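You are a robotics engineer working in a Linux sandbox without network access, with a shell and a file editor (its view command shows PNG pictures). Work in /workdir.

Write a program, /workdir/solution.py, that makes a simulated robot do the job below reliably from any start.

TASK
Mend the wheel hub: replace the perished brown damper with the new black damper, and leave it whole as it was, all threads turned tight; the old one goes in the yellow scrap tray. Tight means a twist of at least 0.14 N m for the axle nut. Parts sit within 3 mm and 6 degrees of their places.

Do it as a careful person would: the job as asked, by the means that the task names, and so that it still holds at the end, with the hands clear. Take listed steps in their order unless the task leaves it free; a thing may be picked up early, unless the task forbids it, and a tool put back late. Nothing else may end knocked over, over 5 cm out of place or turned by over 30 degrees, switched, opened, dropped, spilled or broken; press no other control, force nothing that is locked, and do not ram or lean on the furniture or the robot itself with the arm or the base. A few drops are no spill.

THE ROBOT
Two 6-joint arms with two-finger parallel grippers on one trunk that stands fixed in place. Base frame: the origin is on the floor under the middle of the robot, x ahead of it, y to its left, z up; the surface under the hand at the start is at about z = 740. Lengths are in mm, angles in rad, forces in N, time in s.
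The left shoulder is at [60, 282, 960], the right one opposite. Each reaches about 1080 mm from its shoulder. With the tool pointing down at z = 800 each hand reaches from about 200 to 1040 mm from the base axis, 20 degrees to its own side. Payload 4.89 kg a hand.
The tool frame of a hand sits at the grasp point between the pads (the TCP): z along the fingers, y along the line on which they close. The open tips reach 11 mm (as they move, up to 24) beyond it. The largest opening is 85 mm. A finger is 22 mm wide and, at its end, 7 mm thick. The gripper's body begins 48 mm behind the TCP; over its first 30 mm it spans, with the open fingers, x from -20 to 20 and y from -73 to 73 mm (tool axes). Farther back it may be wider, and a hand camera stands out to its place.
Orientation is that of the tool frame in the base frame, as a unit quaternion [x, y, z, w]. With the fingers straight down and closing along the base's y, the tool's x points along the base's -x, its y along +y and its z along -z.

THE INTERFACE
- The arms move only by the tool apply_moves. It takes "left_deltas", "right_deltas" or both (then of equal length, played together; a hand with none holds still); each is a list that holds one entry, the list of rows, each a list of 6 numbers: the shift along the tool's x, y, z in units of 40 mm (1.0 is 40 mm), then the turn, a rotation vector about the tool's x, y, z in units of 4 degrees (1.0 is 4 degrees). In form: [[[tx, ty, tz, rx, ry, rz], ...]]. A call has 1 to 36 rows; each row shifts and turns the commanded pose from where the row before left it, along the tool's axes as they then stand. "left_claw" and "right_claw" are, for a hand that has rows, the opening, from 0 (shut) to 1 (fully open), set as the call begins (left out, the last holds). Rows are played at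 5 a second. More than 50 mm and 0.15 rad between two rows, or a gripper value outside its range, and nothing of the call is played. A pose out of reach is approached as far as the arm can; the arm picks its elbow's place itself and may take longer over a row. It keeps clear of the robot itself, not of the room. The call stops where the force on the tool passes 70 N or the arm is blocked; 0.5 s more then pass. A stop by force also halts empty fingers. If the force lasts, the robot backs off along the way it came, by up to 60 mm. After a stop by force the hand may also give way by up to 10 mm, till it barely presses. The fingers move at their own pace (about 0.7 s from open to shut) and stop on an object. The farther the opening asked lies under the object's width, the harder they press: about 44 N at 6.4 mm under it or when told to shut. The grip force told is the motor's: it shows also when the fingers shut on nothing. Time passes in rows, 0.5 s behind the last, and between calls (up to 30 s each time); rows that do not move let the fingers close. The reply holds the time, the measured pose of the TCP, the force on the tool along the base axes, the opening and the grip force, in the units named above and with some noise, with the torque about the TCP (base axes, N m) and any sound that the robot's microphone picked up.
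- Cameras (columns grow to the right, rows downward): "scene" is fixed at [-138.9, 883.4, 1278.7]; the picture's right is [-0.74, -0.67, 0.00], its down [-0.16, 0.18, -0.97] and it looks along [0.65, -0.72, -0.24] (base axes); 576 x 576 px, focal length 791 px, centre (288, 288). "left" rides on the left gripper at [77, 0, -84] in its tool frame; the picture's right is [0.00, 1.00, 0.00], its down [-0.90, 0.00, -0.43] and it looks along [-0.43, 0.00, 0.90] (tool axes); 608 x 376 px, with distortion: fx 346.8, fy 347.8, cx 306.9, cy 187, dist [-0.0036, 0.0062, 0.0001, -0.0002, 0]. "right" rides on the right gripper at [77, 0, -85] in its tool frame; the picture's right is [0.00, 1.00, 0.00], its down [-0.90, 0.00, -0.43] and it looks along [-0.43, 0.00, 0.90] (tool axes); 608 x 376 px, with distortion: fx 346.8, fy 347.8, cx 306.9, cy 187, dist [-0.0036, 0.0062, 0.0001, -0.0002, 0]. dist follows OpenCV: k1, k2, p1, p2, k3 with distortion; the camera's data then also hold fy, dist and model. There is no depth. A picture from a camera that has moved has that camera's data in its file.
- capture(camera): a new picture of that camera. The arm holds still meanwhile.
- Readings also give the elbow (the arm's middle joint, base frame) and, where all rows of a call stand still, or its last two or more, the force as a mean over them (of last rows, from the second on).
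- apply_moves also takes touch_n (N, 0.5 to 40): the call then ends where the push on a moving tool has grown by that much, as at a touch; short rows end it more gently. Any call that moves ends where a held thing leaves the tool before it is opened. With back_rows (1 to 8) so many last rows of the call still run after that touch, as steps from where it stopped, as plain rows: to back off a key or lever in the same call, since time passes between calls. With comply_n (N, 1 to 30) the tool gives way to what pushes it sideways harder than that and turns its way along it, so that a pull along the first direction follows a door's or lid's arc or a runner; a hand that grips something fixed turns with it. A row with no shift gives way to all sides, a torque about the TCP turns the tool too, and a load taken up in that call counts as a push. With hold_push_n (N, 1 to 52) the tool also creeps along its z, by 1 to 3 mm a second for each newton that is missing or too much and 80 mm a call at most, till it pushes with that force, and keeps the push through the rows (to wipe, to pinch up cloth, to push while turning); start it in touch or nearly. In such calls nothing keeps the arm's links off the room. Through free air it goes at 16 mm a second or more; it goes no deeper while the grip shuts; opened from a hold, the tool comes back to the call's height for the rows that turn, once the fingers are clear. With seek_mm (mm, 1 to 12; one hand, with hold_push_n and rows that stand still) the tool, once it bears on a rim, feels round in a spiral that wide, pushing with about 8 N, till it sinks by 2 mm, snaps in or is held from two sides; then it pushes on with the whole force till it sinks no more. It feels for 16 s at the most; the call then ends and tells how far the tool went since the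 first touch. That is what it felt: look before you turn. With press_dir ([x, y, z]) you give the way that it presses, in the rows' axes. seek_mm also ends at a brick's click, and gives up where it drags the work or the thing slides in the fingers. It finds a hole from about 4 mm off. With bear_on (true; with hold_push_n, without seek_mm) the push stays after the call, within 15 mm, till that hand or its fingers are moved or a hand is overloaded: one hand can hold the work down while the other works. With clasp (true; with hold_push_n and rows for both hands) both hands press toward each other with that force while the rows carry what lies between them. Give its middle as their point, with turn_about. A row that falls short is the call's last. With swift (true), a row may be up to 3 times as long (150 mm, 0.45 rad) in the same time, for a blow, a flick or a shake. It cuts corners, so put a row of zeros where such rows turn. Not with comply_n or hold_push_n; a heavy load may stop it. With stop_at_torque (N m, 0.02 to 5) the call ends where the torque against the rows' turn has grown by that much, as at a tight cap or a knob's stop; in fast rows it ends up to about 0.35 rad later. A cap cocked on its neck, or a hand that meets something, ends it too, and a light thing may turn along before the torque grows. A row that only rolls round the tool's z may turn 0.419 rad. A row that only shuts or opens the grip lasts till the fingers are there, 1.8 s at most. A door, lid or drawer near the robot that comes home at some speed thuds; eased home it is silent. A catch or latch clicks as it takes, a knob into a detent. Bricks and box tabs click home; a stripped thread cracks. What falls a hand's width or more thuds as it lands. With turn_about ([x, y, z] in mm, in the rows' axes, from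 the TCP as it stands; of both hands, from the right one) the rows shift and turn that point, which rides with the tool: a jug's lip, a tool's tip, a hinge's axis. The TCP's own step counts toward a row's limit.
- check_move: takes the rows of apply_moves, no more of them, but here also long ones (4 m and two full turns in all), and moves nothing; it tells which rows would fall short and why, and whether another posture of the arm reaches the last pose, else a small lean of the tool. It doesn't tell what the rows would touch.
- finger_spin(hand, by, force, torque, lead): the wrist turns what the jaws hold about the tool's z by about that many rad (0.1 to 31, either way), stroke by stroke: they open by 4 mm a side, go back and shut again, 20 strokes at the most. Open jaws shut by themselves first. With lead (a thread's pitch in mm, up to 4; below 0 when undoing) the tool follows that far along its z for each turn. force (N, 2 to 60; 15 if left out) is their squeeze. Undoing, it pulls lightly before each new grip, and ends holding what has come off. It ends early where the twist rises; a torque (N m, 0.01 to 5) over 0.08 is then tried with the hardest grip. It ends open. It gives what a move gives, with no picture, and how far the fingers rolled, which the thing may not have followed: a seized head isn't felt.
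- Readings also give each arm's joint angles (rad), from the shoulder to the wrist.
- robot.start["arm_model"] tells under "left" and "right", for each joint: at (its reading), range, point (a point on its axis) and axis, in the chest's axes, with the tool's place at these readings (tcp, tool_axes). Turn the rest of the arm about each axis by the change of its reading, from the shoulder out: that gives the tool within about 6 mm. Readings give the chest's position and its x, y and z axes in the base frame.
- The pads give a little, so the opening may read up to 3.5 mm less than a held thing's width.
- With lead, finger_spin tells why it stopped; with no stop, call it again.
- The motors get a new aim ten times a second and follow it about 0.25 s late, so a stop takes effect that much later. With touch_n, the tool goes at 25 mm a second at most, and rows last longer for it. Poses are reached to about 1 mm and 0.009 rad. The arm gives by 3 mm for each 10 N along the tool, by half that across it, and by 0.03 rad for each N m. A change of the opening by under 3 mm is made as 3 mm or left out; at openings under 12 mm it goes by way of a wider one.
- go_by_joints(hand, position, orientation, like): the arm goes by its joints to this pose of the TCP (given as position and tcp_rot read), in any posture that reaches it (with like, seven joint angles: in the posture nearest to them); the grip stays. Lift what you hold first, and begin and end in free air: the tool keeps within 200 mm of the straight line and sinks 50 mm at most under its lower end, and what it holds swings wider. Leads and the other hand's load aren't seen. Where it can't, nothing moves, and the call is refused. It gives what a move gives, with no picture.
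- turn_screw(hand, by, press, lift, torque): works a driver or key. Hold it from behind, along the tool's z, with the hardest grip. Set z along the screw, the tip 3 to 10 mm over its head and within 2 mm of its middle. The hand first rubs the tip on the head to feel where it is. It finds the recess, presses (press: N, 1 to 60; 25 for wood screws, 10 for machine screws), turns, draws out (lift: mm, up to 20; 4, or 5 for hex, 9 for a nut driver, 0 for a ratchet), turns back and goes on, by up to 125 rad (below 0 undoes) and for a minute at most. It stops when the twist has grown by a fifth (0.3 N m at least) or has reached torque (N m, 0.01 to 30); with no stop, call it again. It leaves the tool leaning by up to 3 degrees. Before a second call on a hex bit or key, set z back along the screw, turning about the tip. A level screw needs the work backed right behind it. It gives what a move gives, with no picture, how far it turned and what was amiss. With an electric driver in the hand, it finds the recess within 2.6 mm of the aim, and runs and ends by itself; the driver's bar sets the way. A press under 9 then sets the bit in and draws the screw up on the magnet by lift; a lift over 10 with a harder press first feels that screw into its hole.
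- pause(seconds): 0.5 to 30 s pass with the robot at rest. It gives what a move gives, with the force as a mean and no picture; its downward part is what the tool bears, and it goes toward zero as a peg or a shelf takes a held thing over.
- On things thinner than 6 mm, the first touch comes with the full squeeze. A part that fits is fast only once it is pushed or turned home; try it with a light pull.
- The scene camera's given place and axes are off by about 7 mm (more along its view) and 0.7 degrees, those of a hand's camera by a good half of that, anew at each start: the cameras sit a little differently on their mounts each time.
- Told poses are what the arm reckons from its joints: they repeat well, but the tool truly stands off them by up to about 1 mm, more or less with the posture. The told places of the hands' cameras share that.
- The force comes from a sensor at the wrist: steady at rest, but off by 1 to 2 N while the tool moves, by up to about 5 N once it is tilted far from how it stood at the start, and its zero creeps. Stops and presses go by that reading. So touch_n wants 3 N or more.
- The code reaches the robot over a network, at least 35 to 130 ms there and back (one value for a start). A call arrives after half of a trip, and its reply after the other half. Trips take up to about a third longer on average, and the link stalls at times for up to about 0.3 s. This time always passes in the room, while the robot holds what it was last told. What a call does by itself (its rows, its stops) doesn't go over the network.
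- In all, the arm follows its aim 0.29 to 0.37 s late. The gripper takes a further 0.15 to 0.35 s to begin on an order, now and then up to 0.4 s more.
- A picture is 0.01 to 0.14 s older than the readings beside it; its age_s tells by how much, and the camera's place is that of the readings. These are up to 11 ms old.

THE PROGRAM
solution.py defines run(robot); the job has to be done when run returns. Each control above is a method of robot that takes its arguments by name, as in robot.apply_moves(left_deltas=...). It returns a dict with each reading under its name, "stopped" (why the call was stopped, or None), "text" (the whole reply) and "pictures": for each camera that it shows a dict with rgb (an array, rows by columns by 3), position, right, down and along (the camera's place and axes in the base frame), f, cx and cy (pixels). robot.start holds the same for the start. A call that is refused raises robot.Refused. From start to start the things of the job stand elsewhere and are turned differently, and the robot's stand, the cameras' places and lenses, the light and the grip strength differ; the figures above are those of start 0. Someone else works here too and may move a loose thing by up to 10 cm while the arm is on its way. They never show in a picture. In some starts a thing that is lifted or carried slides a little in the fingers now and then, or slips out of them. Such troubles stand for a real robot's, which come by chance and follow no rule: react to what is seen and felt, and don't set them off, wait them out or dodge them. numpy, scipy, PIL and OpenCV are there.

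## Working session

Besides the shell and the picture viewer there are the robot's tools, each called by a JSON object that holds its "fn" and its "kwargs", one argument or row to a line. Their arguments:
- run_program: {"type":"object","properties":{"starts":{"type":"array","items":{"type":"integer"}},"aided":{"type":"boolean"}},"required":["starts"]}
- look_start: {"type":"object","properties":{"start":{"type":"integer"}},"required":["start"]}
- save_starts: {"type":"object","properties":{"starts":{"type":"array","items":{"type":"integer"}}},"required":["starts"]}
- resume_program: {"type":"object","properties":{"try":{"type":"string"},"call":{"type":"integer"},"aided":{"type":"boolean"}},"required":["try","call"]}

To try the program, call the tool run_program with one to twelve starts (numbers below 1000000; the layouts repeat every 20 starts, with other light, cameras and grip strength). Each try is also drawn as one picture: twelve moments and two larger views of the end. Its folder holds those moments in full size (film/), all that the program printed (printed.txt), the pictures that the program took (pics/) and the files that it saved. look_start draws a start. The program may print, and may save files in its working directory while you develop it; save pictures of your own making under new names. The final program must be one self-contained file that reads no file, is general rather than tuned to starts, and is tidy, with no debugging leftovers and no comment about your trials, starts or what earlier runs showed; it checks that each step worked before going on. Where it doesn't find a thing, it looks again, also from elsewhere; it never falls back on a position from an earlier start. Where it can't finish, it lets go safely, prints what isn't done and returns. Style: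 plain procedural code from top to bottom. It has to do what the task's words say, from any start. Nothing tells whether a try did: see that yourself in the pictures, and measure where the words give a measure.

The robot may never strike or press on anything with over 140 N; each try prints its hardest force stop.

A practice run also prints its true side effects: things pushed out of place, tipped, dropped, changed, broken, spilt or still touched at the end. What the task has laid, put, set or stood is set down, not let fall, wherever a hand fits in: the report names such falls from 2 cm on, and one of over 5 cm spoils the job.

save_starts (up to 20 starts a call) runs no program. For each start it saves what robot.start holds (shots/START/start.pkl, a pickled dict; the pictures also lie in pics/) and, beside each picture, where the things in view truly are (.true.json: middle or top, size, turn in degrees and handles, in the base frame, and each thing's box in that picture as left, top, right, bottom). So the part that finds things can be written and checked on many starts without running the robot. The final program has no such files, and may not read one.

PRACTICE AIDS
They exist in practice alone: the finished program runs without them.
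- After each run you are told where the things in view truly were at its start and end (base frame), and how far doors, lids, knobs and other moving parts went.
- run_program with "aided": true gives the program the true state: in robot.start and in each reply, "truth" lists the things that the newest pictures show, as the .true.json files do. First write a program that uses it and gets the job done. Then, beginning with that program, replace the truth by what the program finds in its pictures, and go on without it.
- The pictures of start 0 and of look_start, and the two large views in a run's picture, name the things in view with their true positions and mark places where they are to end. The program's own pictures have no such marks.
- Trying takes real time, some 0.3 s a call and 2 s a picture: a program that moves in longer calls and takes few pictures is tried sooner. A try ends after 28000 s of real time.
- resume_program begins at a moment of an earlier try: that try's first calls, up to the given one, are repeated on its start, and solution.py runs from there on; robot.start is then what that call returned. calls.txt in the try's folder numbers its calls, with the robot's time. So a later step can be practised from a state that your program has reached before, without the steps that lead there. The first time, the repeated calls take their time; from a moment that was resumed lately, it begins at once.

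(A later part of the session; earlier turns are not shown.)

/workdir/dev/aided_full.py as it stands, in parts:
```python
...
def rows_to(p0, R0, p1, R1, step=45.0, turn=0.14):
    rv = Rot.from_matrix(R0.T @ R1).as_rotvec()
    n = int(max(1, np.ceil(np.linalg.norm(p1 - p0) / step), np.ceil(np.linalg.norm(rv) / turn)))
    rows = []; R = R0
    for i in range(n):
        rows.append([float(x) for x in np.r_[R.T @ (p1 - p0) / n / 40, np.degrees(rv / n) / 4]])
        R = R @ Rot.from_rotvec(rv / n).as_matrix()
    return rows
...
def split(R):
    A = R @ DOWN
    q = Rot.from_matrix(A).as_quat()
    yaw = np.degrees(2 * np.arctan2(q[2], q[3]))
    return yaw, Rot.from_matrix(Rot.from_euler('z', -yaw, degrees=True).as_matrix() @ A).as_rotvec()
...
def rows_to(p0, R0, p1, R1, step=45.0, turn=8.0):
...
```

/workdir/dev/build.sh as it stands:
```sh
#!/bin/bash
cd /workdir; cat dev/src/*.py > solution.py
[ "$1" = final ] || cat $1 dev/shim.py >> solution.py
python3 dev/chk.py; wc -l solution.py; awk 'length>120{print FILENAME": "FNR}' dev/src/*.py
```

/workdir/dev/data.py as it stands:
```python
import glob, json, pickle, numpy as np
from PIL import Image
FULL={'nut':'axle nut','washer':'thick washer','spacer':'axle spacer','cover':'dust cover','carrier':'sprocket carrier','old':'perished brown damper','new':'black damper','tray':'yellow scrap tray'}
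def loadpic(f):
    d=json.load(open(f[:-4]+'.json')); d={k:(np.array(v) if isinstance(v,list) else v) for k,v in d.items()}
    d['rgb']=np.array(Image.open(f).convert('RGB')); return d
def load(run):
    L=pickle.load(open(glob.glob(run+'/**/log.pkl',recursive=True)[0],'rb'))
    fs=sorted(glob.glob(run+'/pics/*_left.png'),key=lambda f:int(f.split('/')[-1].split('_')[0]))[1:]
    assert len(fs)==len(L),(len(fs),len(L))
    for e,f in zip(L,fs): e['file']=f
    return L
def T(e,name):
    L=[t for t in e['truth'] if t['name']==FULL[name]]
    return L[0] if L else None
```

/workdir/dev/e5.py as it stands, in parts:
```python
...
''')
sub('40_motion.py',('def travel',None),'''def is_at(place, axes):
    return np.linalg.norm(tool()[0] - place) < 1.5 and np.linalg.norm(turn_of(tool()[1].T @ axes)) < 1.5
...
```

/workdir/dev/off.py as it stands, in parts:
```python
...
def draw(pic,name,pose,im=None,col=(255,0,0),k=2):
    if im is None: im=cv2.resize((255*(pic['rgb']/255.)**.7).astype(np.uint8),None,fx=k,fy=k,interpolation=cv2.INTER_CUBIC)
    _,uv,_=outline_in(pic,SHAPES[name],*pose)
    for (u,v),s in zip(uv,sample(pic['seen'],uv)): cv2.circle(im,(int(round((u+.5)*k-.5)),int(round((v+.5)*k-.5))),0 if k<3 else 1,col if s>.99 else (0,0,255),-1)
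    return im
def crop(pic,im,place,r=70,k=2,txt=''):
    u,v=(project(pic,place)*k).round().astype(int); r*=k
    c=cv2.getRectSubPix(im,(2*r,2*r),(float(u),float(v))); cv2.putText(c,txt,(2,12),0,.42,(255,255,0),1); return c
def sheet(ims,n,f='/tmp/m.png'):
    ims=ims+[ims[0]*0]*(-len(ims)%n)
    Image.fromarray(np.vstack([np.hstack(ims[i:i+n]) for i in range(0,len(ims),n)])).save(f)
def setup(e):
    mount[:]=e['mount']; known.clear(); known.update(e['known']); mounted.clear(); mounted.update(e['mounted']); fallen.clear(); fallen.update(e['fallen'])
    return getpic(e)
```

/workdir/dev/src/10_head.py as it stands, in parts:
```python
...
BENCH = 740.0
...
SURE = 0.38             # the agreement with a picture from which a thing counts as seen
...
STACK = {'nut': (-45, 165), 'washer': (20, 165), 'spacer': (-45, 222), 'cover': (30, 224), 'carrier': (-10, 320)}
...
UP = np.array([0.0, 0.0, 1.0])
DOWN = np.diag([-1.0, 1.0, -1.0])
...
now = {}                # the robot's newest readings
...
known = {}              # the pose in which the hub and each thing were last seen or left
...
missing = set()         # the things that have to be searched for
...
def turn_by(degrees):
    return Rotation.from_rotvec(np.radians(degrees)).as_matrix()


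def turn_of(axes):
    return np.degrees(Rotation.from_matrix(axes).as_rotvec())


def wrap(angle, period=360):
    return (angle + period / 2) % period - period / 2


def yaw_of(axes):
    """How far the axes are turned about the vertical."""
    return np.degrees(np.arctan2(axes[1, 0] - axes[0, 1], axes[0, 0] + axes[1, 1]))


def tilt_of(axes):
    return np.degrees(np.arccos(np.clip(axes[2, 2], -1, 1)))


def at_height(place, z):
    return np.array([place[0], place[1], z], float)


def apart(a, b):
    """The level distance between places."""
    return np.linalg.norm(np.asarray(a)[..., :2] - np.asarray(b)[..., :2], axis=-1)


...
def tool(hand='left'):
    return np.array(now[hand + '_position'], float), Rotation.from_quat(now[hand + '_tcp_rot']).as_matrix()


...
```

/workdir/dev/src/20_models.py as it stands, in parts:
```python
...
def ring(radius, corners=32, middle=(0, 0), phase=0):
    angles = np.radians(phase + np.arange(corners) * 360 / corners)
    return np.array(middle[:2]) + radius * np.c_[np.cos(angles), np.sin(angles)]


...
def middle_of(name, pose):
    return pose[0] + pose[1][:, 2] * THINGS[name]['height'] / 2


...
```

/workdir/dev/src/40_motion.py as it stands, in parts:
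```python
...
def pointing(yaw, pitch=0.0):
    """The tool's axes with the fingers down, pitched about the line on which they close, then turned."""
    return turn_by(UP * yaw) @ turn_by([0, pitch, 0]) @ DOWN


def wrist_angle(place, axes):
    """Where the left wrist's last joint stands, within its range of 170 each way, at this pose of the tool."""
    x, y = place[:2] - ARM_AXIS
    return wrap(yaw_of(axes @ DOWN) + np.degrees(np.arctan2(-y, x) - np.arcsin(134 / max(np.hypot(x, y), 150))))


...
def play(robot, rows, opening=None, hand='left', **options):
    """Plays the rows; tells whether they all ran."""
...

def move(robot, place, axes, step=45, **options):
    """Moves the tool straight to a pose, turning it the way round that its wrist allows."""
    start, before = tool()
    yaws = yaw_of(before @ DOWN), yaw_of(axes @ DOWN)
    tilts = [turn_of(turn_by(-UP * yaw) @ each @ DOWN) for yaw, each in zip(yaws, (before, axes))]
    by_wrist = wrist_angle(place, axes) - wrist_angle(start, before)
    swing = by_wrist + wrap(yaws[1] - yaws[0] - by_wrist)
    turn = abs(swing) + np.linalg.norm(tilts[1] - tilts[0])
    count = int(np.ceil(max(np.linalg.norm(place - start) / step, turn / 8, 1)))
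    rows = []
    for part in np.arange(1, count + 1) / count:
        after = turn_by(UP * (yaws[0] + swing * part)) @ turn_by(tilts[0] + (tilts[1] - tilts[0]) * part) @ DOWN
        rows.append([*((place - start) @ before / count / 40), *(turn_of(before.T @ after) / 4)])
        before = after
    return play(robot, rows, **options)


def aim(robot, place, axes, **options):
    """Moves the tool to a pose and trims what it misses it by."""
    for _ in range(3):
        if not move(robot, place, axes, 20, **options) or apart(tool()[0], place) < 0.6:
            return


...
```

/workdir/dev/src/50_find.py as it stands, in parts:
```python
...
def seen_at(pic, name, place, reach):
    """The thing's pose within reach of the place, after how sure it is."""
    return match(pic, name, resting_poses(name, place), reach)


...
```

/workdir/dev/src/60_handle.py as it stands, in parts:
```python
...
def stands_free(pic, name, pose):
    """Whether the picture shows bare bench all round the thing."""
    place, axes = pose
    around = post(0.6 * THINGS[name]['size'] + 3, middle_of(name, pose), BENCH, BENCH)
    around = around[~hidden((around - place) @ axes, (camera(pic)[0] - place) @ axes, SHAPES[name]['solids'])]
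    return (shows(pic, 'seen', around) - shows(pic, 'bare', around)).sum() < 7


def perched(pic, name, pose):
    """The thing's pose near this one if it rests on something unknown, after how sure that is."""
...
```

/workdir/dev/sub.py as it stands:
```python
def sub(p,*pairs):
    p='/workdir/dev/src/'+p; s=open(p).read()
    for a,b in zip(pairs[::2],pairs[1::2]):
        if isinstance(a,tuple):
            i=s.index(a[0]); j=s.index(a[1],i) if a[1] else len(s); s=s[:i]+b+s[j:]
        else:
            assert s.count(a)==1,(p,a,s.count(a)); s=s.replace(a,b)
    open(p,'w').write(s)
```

```bash
cd /workdir; grep -h "reach" runs/020_start37/log.txt | cut -c1-330 | awk 'NR%6==1' | head -8; echo; grep -h "reach" runs/020_start28/log.txt | cut -c1-330 | awk 'NR%4==1' | head -5; echo; python3 - <<'E'
import pickle
d=pickle.load(open('/workdir/shots/0/start.pkl','rb'))
print(d['arm_model']['left'])
E
```

```text
 284.7 trial>take>aim>move [nut] p[317.5 340.8 781.5] y30 w30.7 g0 F[0.2, 0.4, 0.7] Mz0.00 T[317.0, 340.0] z740.0 y60 t0 left hand out of reach, approached as far as the arm can: row 1 (row 1: the arm would meet the robot's body; short by 15.0 mm and 0.0 rad)
 585.4 trial>bring>take>hover>travel>move [spacer] p[265.2 320.8 959.9] y-3 w34.3 g0 F[0.0, 0.0, 0.2] Mz0.07 T[281.0, 313.0] z740.0 y-99 t90 left hand out of reach, approached as far as the arm can: row 3 (row 3: the arm would meet the robot's body; short by 6.0 mm and 0.052 rad)
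 594.0 trial>bring>take>move [spacer] p[281.4 314.3 830.5] y-8 w34.3 g0 F[0.2, -0.2, 0.4] Mz0.01 T[281.0, 313.0] z740.0 y-99 t90 left hand out of reach, approached as far as the arm can: row 2 (row 2: the arm would meet the robot's body; short by 13.0 mm and 0.0 rad)
 617.0 trial>bring>take>aim>move [spacer] p[261.1 317.7 960. ] y-8 w34.3 g0 F[0.3, -0.2, 0.3] Mz0.07 T[281.0, 313.0] z740.0 y-99 t90 left hand out of reach, approached as far as the arm can: row 1 (row 1: the arm would meet the robot's body; short by 19.0 mm and 0.035 rad)
 643.7 trial>bring>take>move [spacer] p[281.9 314.8 830.2] y-7 w34.3 g0 F[0.0, 0.3, 0.7] Mz0.00 T[281.0, 313.0] z740.0 y-99 t90 left hand out of reach, approached as far as the arm can: row 2 (row 2: the arm would meet the robot's body; short by 12.0 mm and 0.0 rad)
 667.9 trial>bring>take>aim>move [spacer] p[267.7 323.2 960.1] y-4 w34.3 g0 F[0.1, -0.3, 0.7] Mz0.02 T[281.0, 313.0] z740.0 y-99 t90 left hand out of reach, approached as far as the arm can: row 1 (row 1: the arm would meet the robot's body; short by 19.0 mm and 0.087 rad)
 678.1 trial>bring>take>aim>move [spacer] p[261.1 317.5 960.2] y-7 w34.3 g0 F[0.6, -0.7, 0.4] Mz0.07 T[281.0, 313.0] z740.0 y-99 t90 left hand out of reach, approached as far as the arm can: row 1 (row 1: the arm would meet the robot's body; short by 19.0 mm and 0.035 rad)
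 704.8 trial>bring>take>move [spacer] p[280.9 314.7 829.4] y-7 w34.3 g0 F[-0.3, -0.6, 0.1] Mz0.02 T[281.0, 313.0] z740.0 y-99 t90 left hand out of reach, approached as far as the arm can: row 2 (row 2: the arm would meet the robot's body; short by 13.0 mm and 0.0 rad)

 317.2 trial>bring>take>hover>travel>move [nut] p[318.2 352.8 959.6] y14 w31.2 g0 F[0.6, 0.3, 0.5] Mz0.00 T[355.0, 376.0] z740.0 y103 t180 left hand out of reach, approached as far as the arm can: row 1 (row 1: the arm would meet the robot's body; short by 33.0 mm and 0.0 rad)
 321.3 trial>bring>take>aim>move [nut] p[318.2 352.8 959.5] y14 w31.2 g0 F[0.5, 0.2, 0.4] Mz0.00 T[355.0, 376.0] z740.0 y103 t180 left hand out of reach, approached as far as the arm can: row 1 (row 1: the arm would meet the robot's body; short by 20.0 mm and 0.0 rad)
 388.8 trial>bring>take>aim>move [nut] p[338.5 382.3 861. ] y72 w31.2 g0 F[0.5, 0.0, 0.5] Mz0.01 T[355.0, 376.0] z740.0 y103 t180 left hand out of reach, approached as far as the arm can: row 1 (row 1: the arm would meet the robot's body; short by 20.0 mm and 0.0 rad)
 424.3 trial>bring>take>move [nut] p[322.9 381.8 960. ] y-10 w34.6 g0 F[1.0, -0.4, 0.2] Mz0.03 T[355.0, 376.0] z740.0 y103 t180 left hand out of reach, approached as far as the arm can: row 1 (row 1: the arm would meet the robot's body; short by 18.0 mm and 0.017 rad)
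 428.1 trial>bring>shift [nut] p[322.6 381.8 959.1] y-10 w34.6 g0 F[1.1, 0.0, 0.4] Mz0.00 T[355.0, 376.0] z740.0 y103 t180 left hand out of reach, approached as far as the arm can: row 1 (row 1: the arm would meet the robot's body; short by 20.0 mm and 0.0 rad)

{'at': [0.00017, 0.17925, 0.0, 1.44356, 1.62351, 1.5708, 0.00105], 'range': [[-2.96706, 2.96706], [-1.65806, 1.95477], [0.0, 0.0], [0.03491, 2.86234], [-1.15192, 4.76475], [-2.96706, 2.96706], [-3.05433, 3.05433]], 'point': [[60.0, 420.0, 0.0], [60.0, 282.0, 0.0], [60.0, 282.0, 0.0], [135.8, 413.0, 418.2], [527.2, 413.0, 397.8], [527.2, 286.0, 397.8], [627.3, 285.9, 297.9]], 'axis': [[0.0, 0.0, -1.0], [0.0001, 1.0, 0.0], [0.0, 0.0, 0.0], [0.0001, 1.0, 0.0], [-0.0001, -1.0, 0.0], [1.0, -0.0001, 0.0009], [-0.0009, 0.0, 1.0]], 'slides': [False, False, False, False, False, False, False], 'tcp': [627.4, 285.9, 155.9], 'tool_axes': [[-1.0, -0.001, -0.0009], [-0.001, 1.0, 0.0], [0.0009, 0.0, -1.0]]}
```

```bash
cd /workdir/dev; cat > t_n3.py <<'E'
exec(open('/workdir/dev/off.py').read())
from multiprocessing import Pool
import pickle
def job(d):
    out=[]; seenp=[]
    for i,e in enumerate(load(d)):
        n=e['name']
        if 'look_closely' not in e['tag'] or n not in e.get('fallen',()): continue
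        p0=middle_of(n,e['known'][n]); h=e['known']['hub'][0]
        if apart(p0,h+[0,30,0])>510 or apart(p0,h)<8 or sum(m==n and apart(p0,q)<6 for m,q in seenp)>1: continue
        seenp.append((n,p0))
        pic=setup(e); missing.clear(); missing.add(n); t=T(e,n)
        s,p=seen_at(pic,n,p0,14); fr=stands_free(pic,n,p); s2,p2=perched(pic,n,p) if s>.3*SURE and not fr else (0,p)
        out.append(dict(d=d[-11:],i=i,n=n,s=s,p=p,s2=s2,p2=p2,t=t,h=h,fr=fr))
    return out
if __name__=='__main__':
    cv2.setNumThreads(1)
    R=sum(Pool(2).map(job,sorted(sum([glob.glob('/workdir/runs/%s_*'%a) for a in sys.argv[1:]],[])),1),[])
    pickle.dump(R,open('/tmp/n3.pkl','wb')); print(len(R))
E
time python3 t_n3.py 016 017 019 020
```

```text
270
real	0m59.524s
user	1m48.875s
sys	0m0.741s
```

```bash
cd /workdir/dev; cat > /tmp/a.py <<'E'
exec(open('/workdir/dev/off.py').read())
import pickle
R=pickle.load(open('/tmp/n3.pkl','rb'))
for r in R:
    n,t=r['n'],r['t']; m=middle_of(n,r['p']); m2=middle_of(n,r['p2'])
    tr=t is not None and min(apart(m,t['centre']),apart(m2,t['centre']))<12
    if r['s2']>max(r['s'],.27) or (not tr and r['s']>.27):
        print(r['d'][1:3]+'_'+r['d'][-2:],r['i'],n[:3],'%.2f t%.0f/%.2f t%.0f'%(r['s'],tilt_of(r['p'][1]),r['s2'],tilt_of(r['p2'][1])),(m-r['h']).round().astype(int).tolist(), 'T t%d z%d e%.0f/%.0f'%(t['tilt'],t['foot_top_z'][0],np.linalg.norm(m-t['centre']),np.linalg.norm(m2-t['centre'])) if tr else 'FALSE')
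E
python3 /tmp/a.py
```

```text
17_44 20 nut 0.56 t0/0.72 t24 [-47, 103, 5] T t156 z739 e5/1
17_44 22 nut 0.63 t0/0.71 t25 [-47, 103, 5] T t156 z739 e5/1
17_47 109 spa 0.45 t90/0.49 t82 [-84, 138, 11] T t90 z736 e1/5
17_47 111 spa 0.41 t90/0.42 t76 [-83, 138, 11] T t90 z736 e1/5
17_52 20 nut 0.52 t0/0.75 t26 [-40, 98, 5] T t154 z738 e4/3
17_52 22 nut 0.52 t0/0.75 t26 [-40, 99, 5] T t154 z738 e4/1
20_11 98 cov 0.31 t0/0.49 t30 [19, 40, 107] T t30 z838 e11/3
20_28 39 nut 0.63 t0/0.73 t22 [-82, 171, 5] T t180 z740 e1/4
20_28 41 nut 0.63 t0/0.71 t23 [-83, 171, 5] T t180 z740 e1/4
20_28 123 spa 0.43 t0/0.43 t20 [-11, 58, 110] T t0 z841 e1/3
20_28 125 spa 0.45 t0/0.47 t24 [-11, 58, 110] T t0 z841 e1/5
20_35 35 nut 0.37 t0/0.44 t11 [-17, 35, 105] T t22 z839 e4/2
20_35 37 nut 0.34 t0/0.47 t22 [-17, 34, 105] T t22 z839 e4/3
20_35 316 cov 0.40 t180/0.47 t153 [9, 42, 106] T t153 z836 e9/1
20_35 318 cov 0.34 t0/0.34 t8 [11, 42, 107] T t153 z836 e8/10
20_37 26 nut 0.58 t0/0.70 t27 [-34, 100, 5] T t47 z737 e6/8
20_37 28 nut 0.51 t0/0.71 t45 [-34, 101, 5] T t47 z737 e7/2
20_38 101 spa 0.21 t90/0.32 t86 [131, -136, 11] FALSE
20_38 111 spa 0.27 t90/0.30 t86 [132, -136, 11] FALSE
20_38 289 cov 0.42 t180/0.45 t169 [14, 42, 107] T t169 z840 e4/2
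20_38 304 cov 0.64 t0/0.70 t8 [30, 183, 6] T t9 z739 e3/1
20_38 306 cov 0.64 t0/0.69 t8 [30, 183, 6] T t9 z739 e3/1
20_39 75 nut 0.27 t90/0.44 t85 [114, 265, 10] FALSE
20_39 76 nut 0.12 t90/0.32 t101 [123, 263, 10] FALSE
20_39 161 spa 0.61 t0/0.67 t19 [-18, 89, 17] T t0 z748 e2/3
20_39 169 spa 0.31 t90/0.00 t90 [-75, 141, 11] FALSE
20_39 188 spa 0.30 t90/0.00 t90 [-76, 141, 11] FALSE
20_39 696 cov 0.42 t0/0.64 t25 [11, 43, 106] T t26 z837 e10/1
20_39 698 cov 0.33 t0/0.64 t26 [12, 43, 107] T t26 z837 e10/1
20_44 186 cov 0.64 t0/0.66 t9 [10, 42, 107] T t9 z841 e4/1
20_44 188 cov 0.43 t0/0.49 t10 [10, 43, 107] T t9 z841 e4/1
20_47 19 nut 0.48 t0/0.51 t11 [-8, 33, 105] T t0 z841 e1/3
20_47 21 nut 0.47 t0/0.48 t17 [-8, 33, 105] T t0 z841 e1/3
20_47 118 spa 0.34 t0/0.34 t10 [-5, 26, 109] FALSE
20_47 120 spa 0.45 t90/0.46 t94 [-86, 118, 11] T t90 z736 e1/6
20_47 122 spa 0.38 t90/0.39 t94 [-85, 114, 11] T t90 z736 e3/3
20_47 131 spa 0.34 t0/0.35 t9 [-5, 26, 109] FALSE
20_47 151 spa 0.72 t0/0.00 t0 [-215, 30, 9] FALSE
```

```bash
cd /workdir/dev; cat > t_top.py <<'E'
exec(open('/workdir/dev/off.py').read())
import pickle
C=[]
for d in sorted(sum([glob.glob('/workdir/runs/%s_*'%a) for a in ('014','016','017','019','020')],[])):
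    seen=[]
    for i,e in enumerate(load(d)):
        n=e['name']
        if 'overview' not in e['tag'] or n not in e.get('fallen',()) or n not in STACK: continue
        t=T(e,n); h=e['known']['hub'][0]
        if t is None or apart(e['p'],h)>170: continue
        top=t['centre'][2]>830 and apart(t['centre'],h)>10
        k=sum(m==n and apart(t['centre'],q)<4 for m,q in seen)
        if k>=(4 if top else 1): continue
        seen.append((n,t['centre'])); C.append((d,i,n,top,k))
pickle.dump(C,open('/tmp/top.pkl','wb')); print(len(C),sum(c[3] for c in C))
ims=[]
for d,i,n,top,k in C:
    if top and k==0 and n in('spacer','nut'):
        e=load(d)[i]; pic=setup(e); im=cv2.resize((255*(pic['rgb']/255.)**.7).astype(np.uint8),None,fx=2,fy=2,interpolation=cv2.INTER_CUBIC)
        ims.append(crop(pic,im,np.array(T(e,n)['centre']),50,2,'%s %d %s'%(d[-10:],i,n[:3])))
sheet(ims[:18],6)
E
python3 t_top.py
```

```text
219 123
```

View /tmp/m.png

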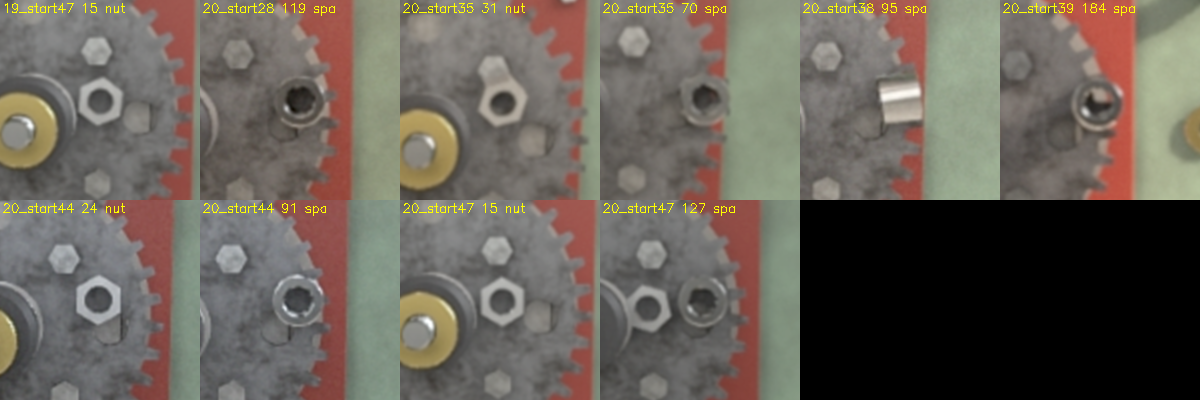

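```bash
cd /workdir/dev; cat > t_top2.py <<'E'
exec(open('/workdir/dev/off.py').read())
import pickle
from multiprocessing import Pool
C=pickle.load(open('/tmp/top.pkl','rb'))
def job(c):
    d,i,n,top,k=c; e=load(d)[i]; missing.clear(); missing.add(n); pic=setup(e); t=T(e,n); h=known['hub'][0]; t0=time.time()
    S=[seen_at(pic,n,at_height(p,BENCH),21) for p in ring(52,10,h,0)]
    tr=[s for s in S if apart(middle_of(n,s[1]),t['centre'])<12]; fa=[s for s in S if apart(middle_of(n,s[1]),t['centre'])>=12]
    b=lambda L:max(L,key=lambda s:s[0]) if L else (0,(h,np.eye(3)))
    tr,fa=b(tr),b(fa)
    return d[-10:-8]+'_'+d[-2:],i,n[:3],top,t['tilt'],apart(t['centre'],h),tr[0],fa[0],(middle_of(n,fa[1])-h).round()[:2],tilt_of(fa[1][1]),time.time()-t0
if __name__=='__main__':
    cv2.setNumThreads(1); R=Pool(2).map(job,[c for j,c in enumerate(C) if (c[3] and c[4]<2 or not c[3] and j%3==0) and c[2]!='washer'],1)
    for r in R:
        if r[3] or r[7]>.33: print('%s %d %s %d t%d r%d T%.2f F%.2f %s t%d %.0fs'%r,end=' | ')
E
time python3 t_top2.py
```

```text
14_41 13 nut 0 t0 r185 T0.00 F0.35 [26. 69.] t90 1s | 17_44 105 spa 0 t90 r364 T0.00 F0.34 [-62. -39.] t90 1s | 17_47 94 spa 0 t0 r233 T0.00 F0.37 [28. 65.] t90 1s | 19_35 15 nut 0 t0 r112 T0.00 F0.36 [-63.  38.] t90 1s | 19_47 15 nut 1 t0 r33 T0.47 F0.25 [ -2. -42.] t90 1s | 20_11 56 spa 0 t0 r85 T0.00 F0.34 [ 7. 66.] t90 1s | 20_11 75 cov 1 t35 r33 T0.46 F0.25 [ 30. -31.] t179 2s | 20_11 77 cov 1 t35 r33 T0.50 F0.25 [-32. -31.] t179 3s | 20_11 96 cov 1 t30 r37 T0.48 F0.26 [ 29. -32.] t179 3s | 20_11 97 cov 1 t30 r37 T0.42 F0.29 [47. 40.] t90 2s | 20_28 28 nut 0 t180 r144 T0.00 F0.35 [-22.  68.] t90 1s | 20_28 119 spa 1 t0 r60 T0.36 F0.22 [ -6. -41.] t89 1s | 20_28 121 spa 1 t0 r60 T0.38 F0.23 [ -6. -42.] t89 1s | 20_28 127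 spa 0 t90 r162 T0.00 F0.38 [-53.  49.] t90 1s | 20_28 195 cov 1 t180 r43 T0.46 F0.27 [ 30. -30.] t179 3s | 20_28 197 cov 1 t180 r43 T0.46 F0.26 [ 30. -30.] t179 3s | 20_28 212 cov 1 t0 r61 T0.66 F0.25 [ 31. -30.] t0 3s | 20_28 214 cov 1 t0 r61 T0.66 F0.24 [ 31. -29.] t0 3s | 20_35 25 nut 0 t180 r217 T0.00 F0.34 [29. 66.] t90 1s | 20_35 31 nut 1 t22 r38 T0.40 F0.25 [ -2. -42.] t90 1s | 20_35 32 nut 1 t22 r38 T0.36 F0.34 [31. 65.] t90 1s | 20_35 70 spa 1 t180 r61 T0.34 F0.25 [ -6. -44.] t90 1s | 20_35 72 spa 1 t180 r61 T0.36 F0.26 [ -6. -43.] t90 1s | 20_35 306 cov 1 t142 r35 T0.37 F0.27 [ 30. -31.] t179 3s | 20_35 308 cov 1 t142 r35 T0.37 F0.27 [ 30. -31.] t179 3s | 20_35 320 cov 1 t166 r54 T0.47 F0.24 [ 29. -31.] t179 2s | 20_35 321 cov 1 t166 r54 T0.36 F0.24 [ 29. -29.] t0 3s | 20_35 344 cov 1 t0 r49 T0.63 F0.26 [ 31. -30.] t179 3s | 20_35 346 cov 1 t0 r49 T0.63 F0.27 [ 31. -30.] t179 2s | 20_37 67 spa 0 t0 r114 T0.00 F0.36 [17. 70.] t90 1s | 20_38 95 spa 1 t90 r65 T0.27 F0.21 [ -6. -44.] t89 1s | 20_38 97 spa 1 t90 r65 T0.29 F0.24 [  9. -36.] t90 1s | 20_38 279 cov 1 t169 r45 T0.43 F0.24 [ 29. -30.] t179 3s | 20_38 281 cov 1 t169 r45 T0.43 F0.24 [ 29. -31.] t179 3s | 20_39 177 spa 0 t180 r166 T0.00 F0.35 [-24.  63.] t90 1s | 20_39 184 spa 1 t180 r70 T0.37 F0.33 [-42.  50.] t89 1s | 20_39 186 spa 1 t180 r70 T0.36 F0.32 [-42.  50.] t89 1s | 20_39 688 cov 1 t26 r48 T0.43 F0.24 [ 4. 66.] t90 3s | 20_39 690 cov 1 t26 r48 T0.44 F0.24 [-25.  15.] t89 3s | 20_39 702 cov 1 t180 r43 T0.41 F0.25 [ 30. -31.] t179 3s | 20_39 704 cov 1 t180 r43 T0.40 F0.26 [ 30. -31.] t179 3s | 20_44 24 nut 1 t180 r49 T0.48 F0.28 [-5. 61.] t90 2s | 20_44 25 nut 1 t180 r49 T0.45 F0.35 [32. 67.] t90 1s | 20_44 91 spa 1 t0 r63 T0.50 F0.23 [-39.  52.] t90 1s | 20_44 93 spa 1 t0 r63 T0.50 F0.24 [-40.  52.]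 t90 1s | 20_44 178 cov 1 t31 r39 T0.46 F0.26 [ 30. -30.] t179 3s | 20_44 180 cov 1 t31 r39 T0.45 F0.23 [ 29. -31.] t179 3s | 20_44 184 cov 1 t9 r43 T0.68 F0.26 [ 30. -30.] t179 3s | 20_44 185 cov 1 t9 r43 T0.63 F0.25 [ 30. -29.] t0 3s | 20_44 197 cov 1 t0 r67 T0.54 F0.26 [ 30. -28.] t0 3s | 20_44 199 cov 1 t0 r67 T0.61 F0.25 [ 31. -29.] t0 3s | 20_47 15 nut 1 t0 r33 T0.47 F0.28 [-5. 49.] t90 2s | 20_47 16 nut 1 t0 r33 T0.45 F0.33 [31. 67.] t90 1s | 20_47 127 spa 1 t0 r54 T0.00 F0.45 [-7. 29.] t0 1s | 20_47 129 spa 1 t0 r54 T0.00 F0.44 [-7. 29.] t0 1s | 20_47 140 spa 0 t90 r273 T0.00 F0.41 [-8. 29.] t0 1s | 20_47 168 cov 1 t0 r71 T0.60 F0.25 [ 30. -30.] t0 3s | 20_47 170 cov 1 t0 r71 T0.61 F0.26 [ 31. -30.] t0 3s | 
real	1m16.057s
user	2m28.811s
sys	0m0.719s
```

```bash
cd /workdir/dev; cat > e15.py <<'E'
from sub import sub
sub('40_motion.py',
('def move(robot','def aim(robot'),'''def rows_to(place, axes, step, turn_step):
    """The rows that take the tool straight to a pose, turning it the way round that its wrist allows."""
    start, before = tool()
    yaws = yaw_of(before @ DOWN), yaw_of(axes @ DOWN)
    tilts = [turn_of(turn_by(-UP * yaw) @ each @ DOWN) for yaw, each in zip(yaws, (before, axes))]
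    by_wrist = wrist_angle(place, axes) - wrist_angle(start, before)
    swing = by_wrist + wrap(yaws[1] - yaws[0] - by_wrist)
    turn = abs(swing) + np.linalg.norm(tilts[1] - tilts[0])
    count = int(np.ceil(max(np.linalg.norm(place - start) / step, turn / turn_step, 1)))
    rows = []
    for part in np.arange(1, count + 1) / count:
        after = turn_by(UP * (yaws[0] + swing * part)) @ turn_by(tilts[0] + (tilts[1] - tilts[0]) * part) @ DOWN
        rows.append([*((place - start) @ before / count / 40), *(turn_of(before.T @ after) / 4)])
        before = after
    return np.array(rows).tolist()


def move(robot, place, axes, step=45, **options):
    return play(robot, rows_to(place, axes, step, 8), **options)


''')
E
python3 e15.py; cat > x_chk.py <<'E'
def run(robot):
    now.update(robot.start); R=robot.r; out=[]
    move(robot,np.array([420,330,1000.]),pointing(0))
    for p,a in (((450,300,780),pointing(30,20)),((250,300,780),pointing(0,-35)),((1100,-200,780),pointing(0,40))):
        r=R.check_move(left_deltas=[rows_to(np.array(p,float),a,200,30)]); print([k for k in r if 'left_' not in k and 'right_' not in k],r.get('stopped'),r['text'][:420])
    for x,y in ((270,230),(270,330),(320,280),(370,330),(390,430),(390,530),(400,0),(320,50),(740,230),(620,35)):
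        s=''
        for pitch in (59,-50):
            for yaw in range(-150,181,30):
                t=R.check_move(left_deltas=[rows_to(np.array([x,y,780.]),pointing(yaw,pitch),200,30)])['text']; out.append((x,y,pitch,yaw,t))
    pickle.dump(out,open('chk.pkl','wb'))
E
./build.sh dev/x_chk.py
```

```text
1319 solution.py
```

{"fn": "run_program", "kwargs": {
  "starts": [37],
  "aided": true
}}

```text
start 37: the program ran to its end; ended at 20 s after 244 calls; force stops 0; side effects: none; picture: runs/021_start37/film.png
truly, at the start (base frame, mm): black damper middle [495.0, 110.0, 753.0], turned -118.0 degrees; sprocket carrier middle [487.0, 305.0, 836.0], turned -90.0 degrees; dust cover middle [487.0, 305.0, 867.0], turned -90.0 degrees; axle spacer middle [487.0, 305.0, 882.0], turned -90.0 degrees; thick washer middle [487.0, 305.0, 893.0], turned -90.0 degrees; axle nut middle [487.0, 305.0, 900.0], turned -90.0 degrees; hub scrap top [324.0, 211.0, 744.0], turned 9.0 degrees; leaflet middle [694.0, 435.0, 873.0], turned -90.0 degrees; yellow scrap tray middle [324.0, 211.0, 757.0], turned 9.0 degrees; green roller middle [502.0, -200.0, 758.0], turned -90.0 degrees; green roller middle [437.0, -200.0, 758.0], turned -90.0 degrees; ribbed board middle [347.0, 505.0, 748.0], turned -90.0 degrees; green roller middle [372.0, -200.0, 758.0], turned -90.0 degrees
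truly, at the end (base frame, mm): black damper middle [495.0, 110.0, 753.0], turned -118.0 degrees; sprocket carrier middle [487.0, 305.0, 836.0], turned -90.0 degrees; dust cover middle [487.0, 305.0, 867.0], turned -90.0 degrees; axle spacer middle [487.0, 305.0, 882.0], turned -90.0 degrees; thick washer middle [487.0, 305.0, 893.0], turned -90.0 degrees; axle nut middle [487.0, 305.0, 900.0], turned -90.0 degrees; hub scrap top [324.0, 211.0, 744.0], turned 9.0 degrees; yellow scrap tray middle [324.0, 211.0, 757.0], turned 9.0 degrees; ribbed board middle [347.0, 505.0, 748.0], turned -90.0 degrees; leaflet middle [694.0, 435.0, 873.0], turned -90.0 degrees; green roller middle [502.0, -200.0, 758.0], turned -90.0 degrees; green roller middle [437.0, -200.0, 758.0], turned -90.0 degrees; green roller middle [372.0, -200.0, 758.0], turned -90.0 degrees
['stopped', 'text', 'every row is in reach', 'truth', 'pictures'] None every row is in reach
['stopped', 'text', 'left hand would fall short', 'truth', 'pictures'] None left hand would fall short: row 2 (row 2: the arm would meet the robot's body; short by 137.0 mm and 0.297 rad; no clear posture reaches the last pose from here; it does with the tool turned by [0.0, 0.524, 0.0] rad about the base axes)
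['stopped', 'text', 'left hand would fall short', 'truth', 'pictures'] None left hand would fall short: row 3, 4, 5 (row 3: joint 3 at its end (1 is at the shoulder); short by 52.0 mm and 0.035 rad; no clear posture reaches the last pose from here)
t 1.7
```

```bash
cd /workdir; python3 - <<'E'
import pickle,itertools
o=pickle.load(open('runs/021_start37/chk.pkl','rb'))
print('yaw -150..180')
for k,g in itertools.groupby(o,lambda e:e[:3]):
    print(k,''.join('.' if 'every' in e[4] else 'B' if 'body' in e[4] else e[4].split('joint ')[1][0] if 'joint ' in e[4] else '?' for e in g))
print([e[4] for e in o if 'every' not in e[4] and 'body' not in e[4] and 'joint' not in e[4]][:2])
E
```

```text
yaw -150..180
(270, 230, 59) B.......BBBB
(270, 230, -50) ..BBBBB.....
(270, 330, 59) B........BBB
(270, 330, -50) ..BBBBBB....
(320, 280, 59) B........BBB
(320, 280, -50) ..BBBBB....6
(370, 330, 59) B........BBB
(370, 330, -50) ...BBBB.....
(390, 430, 59) B.........BB
(390, 430, -50) 6..BBBBB....
(390, 530, 59) BB........BB
(390, 530, -50) ....BBBB....
(400, 0, 59) ??????....??
(400, 0, -50) ........???.
(320, 50, 59) ?????....BBB
(320, 50, -50) ...B.....??.
(740, 230, 59) .B..33......
(740, 230, -50) ...........6
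(620, 35, 59) ???.3......?
(620, 35, -50) .......????.
['left hand would fall short: row 3, 4, 5, 6, 7 (row 3: the arm would meet the other arm; short by 40.0 mm and 0.297 rad; another posture of the arm reaches the last pose)', 'left hand would fall short: row 3, 4, 5, 6 (row 3: the arm would meet the other arm; short by 62.0 mm and 0.367 rad; another posture of the arm reaches the last pose)']
```

```bash
cd /workdir/dev; cat > shw.py <<'E'
exec(open('/workdir/dev/off.py').read())
# shw.py run:idx ... : close look with the found pose drawn
ims=[]
for a in sys.argv[1:]:
    d,i=a.split(':'); e=load('/workdir/runs/'+d)[int(i)]; n=e['name']; missing.clear(); missing.add(n); pic=setup(e)
    s,p=seen_at(pic,n,middle_of(n,known[n]),14); t=T(e,n); h=known['hub'][0]
    print(a,n,'%.2f'%s,(middle_of(n,p)-h).round(1),tilt_of(p[1]).round(),t and ((t['centre']-h).round(1),t['tilt']))
    ims.append(crop(pic,draw(pic,n,p),middle_of(n,p),100,2,a))
sheet(ims,3)
E
python3 shw.py 020_start39:20 020_start39:24 020_start37:80 020_start47:122 017_start47:109 020_start28:39
```

```text
020_start39:20 nut 0.54 [-80.5 139.2   9.6] 90.0 (array([-81.7, 139.6,   9. ]), 90)
020_start39:24 nut 0.55 [-80.9 138.9   9.6] 90.0 (array([-81.7, 139.6,   9. ]), 90)
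020_start37:80 spacer 0.45 [-68.3 281.7  10.8] 90.0 (array([-67.8, 280.9,  10. ]), 90)
020_start47:122 spacer 0.38 [-85.  114.3  10.8] 90.0 (array([-85.6, 117.5,  10. ]), 90)
017_start47:109 spacer 0.45 [-83.6 137.8  10.8] 90.0 (array([-83.7, 137.6,  10. ]), 90)
020_start28:39 nut 0.63 [-82.4 170.8   4.8] 0.0 (array([-81.7, 171.3,   5. ]), 180)
```

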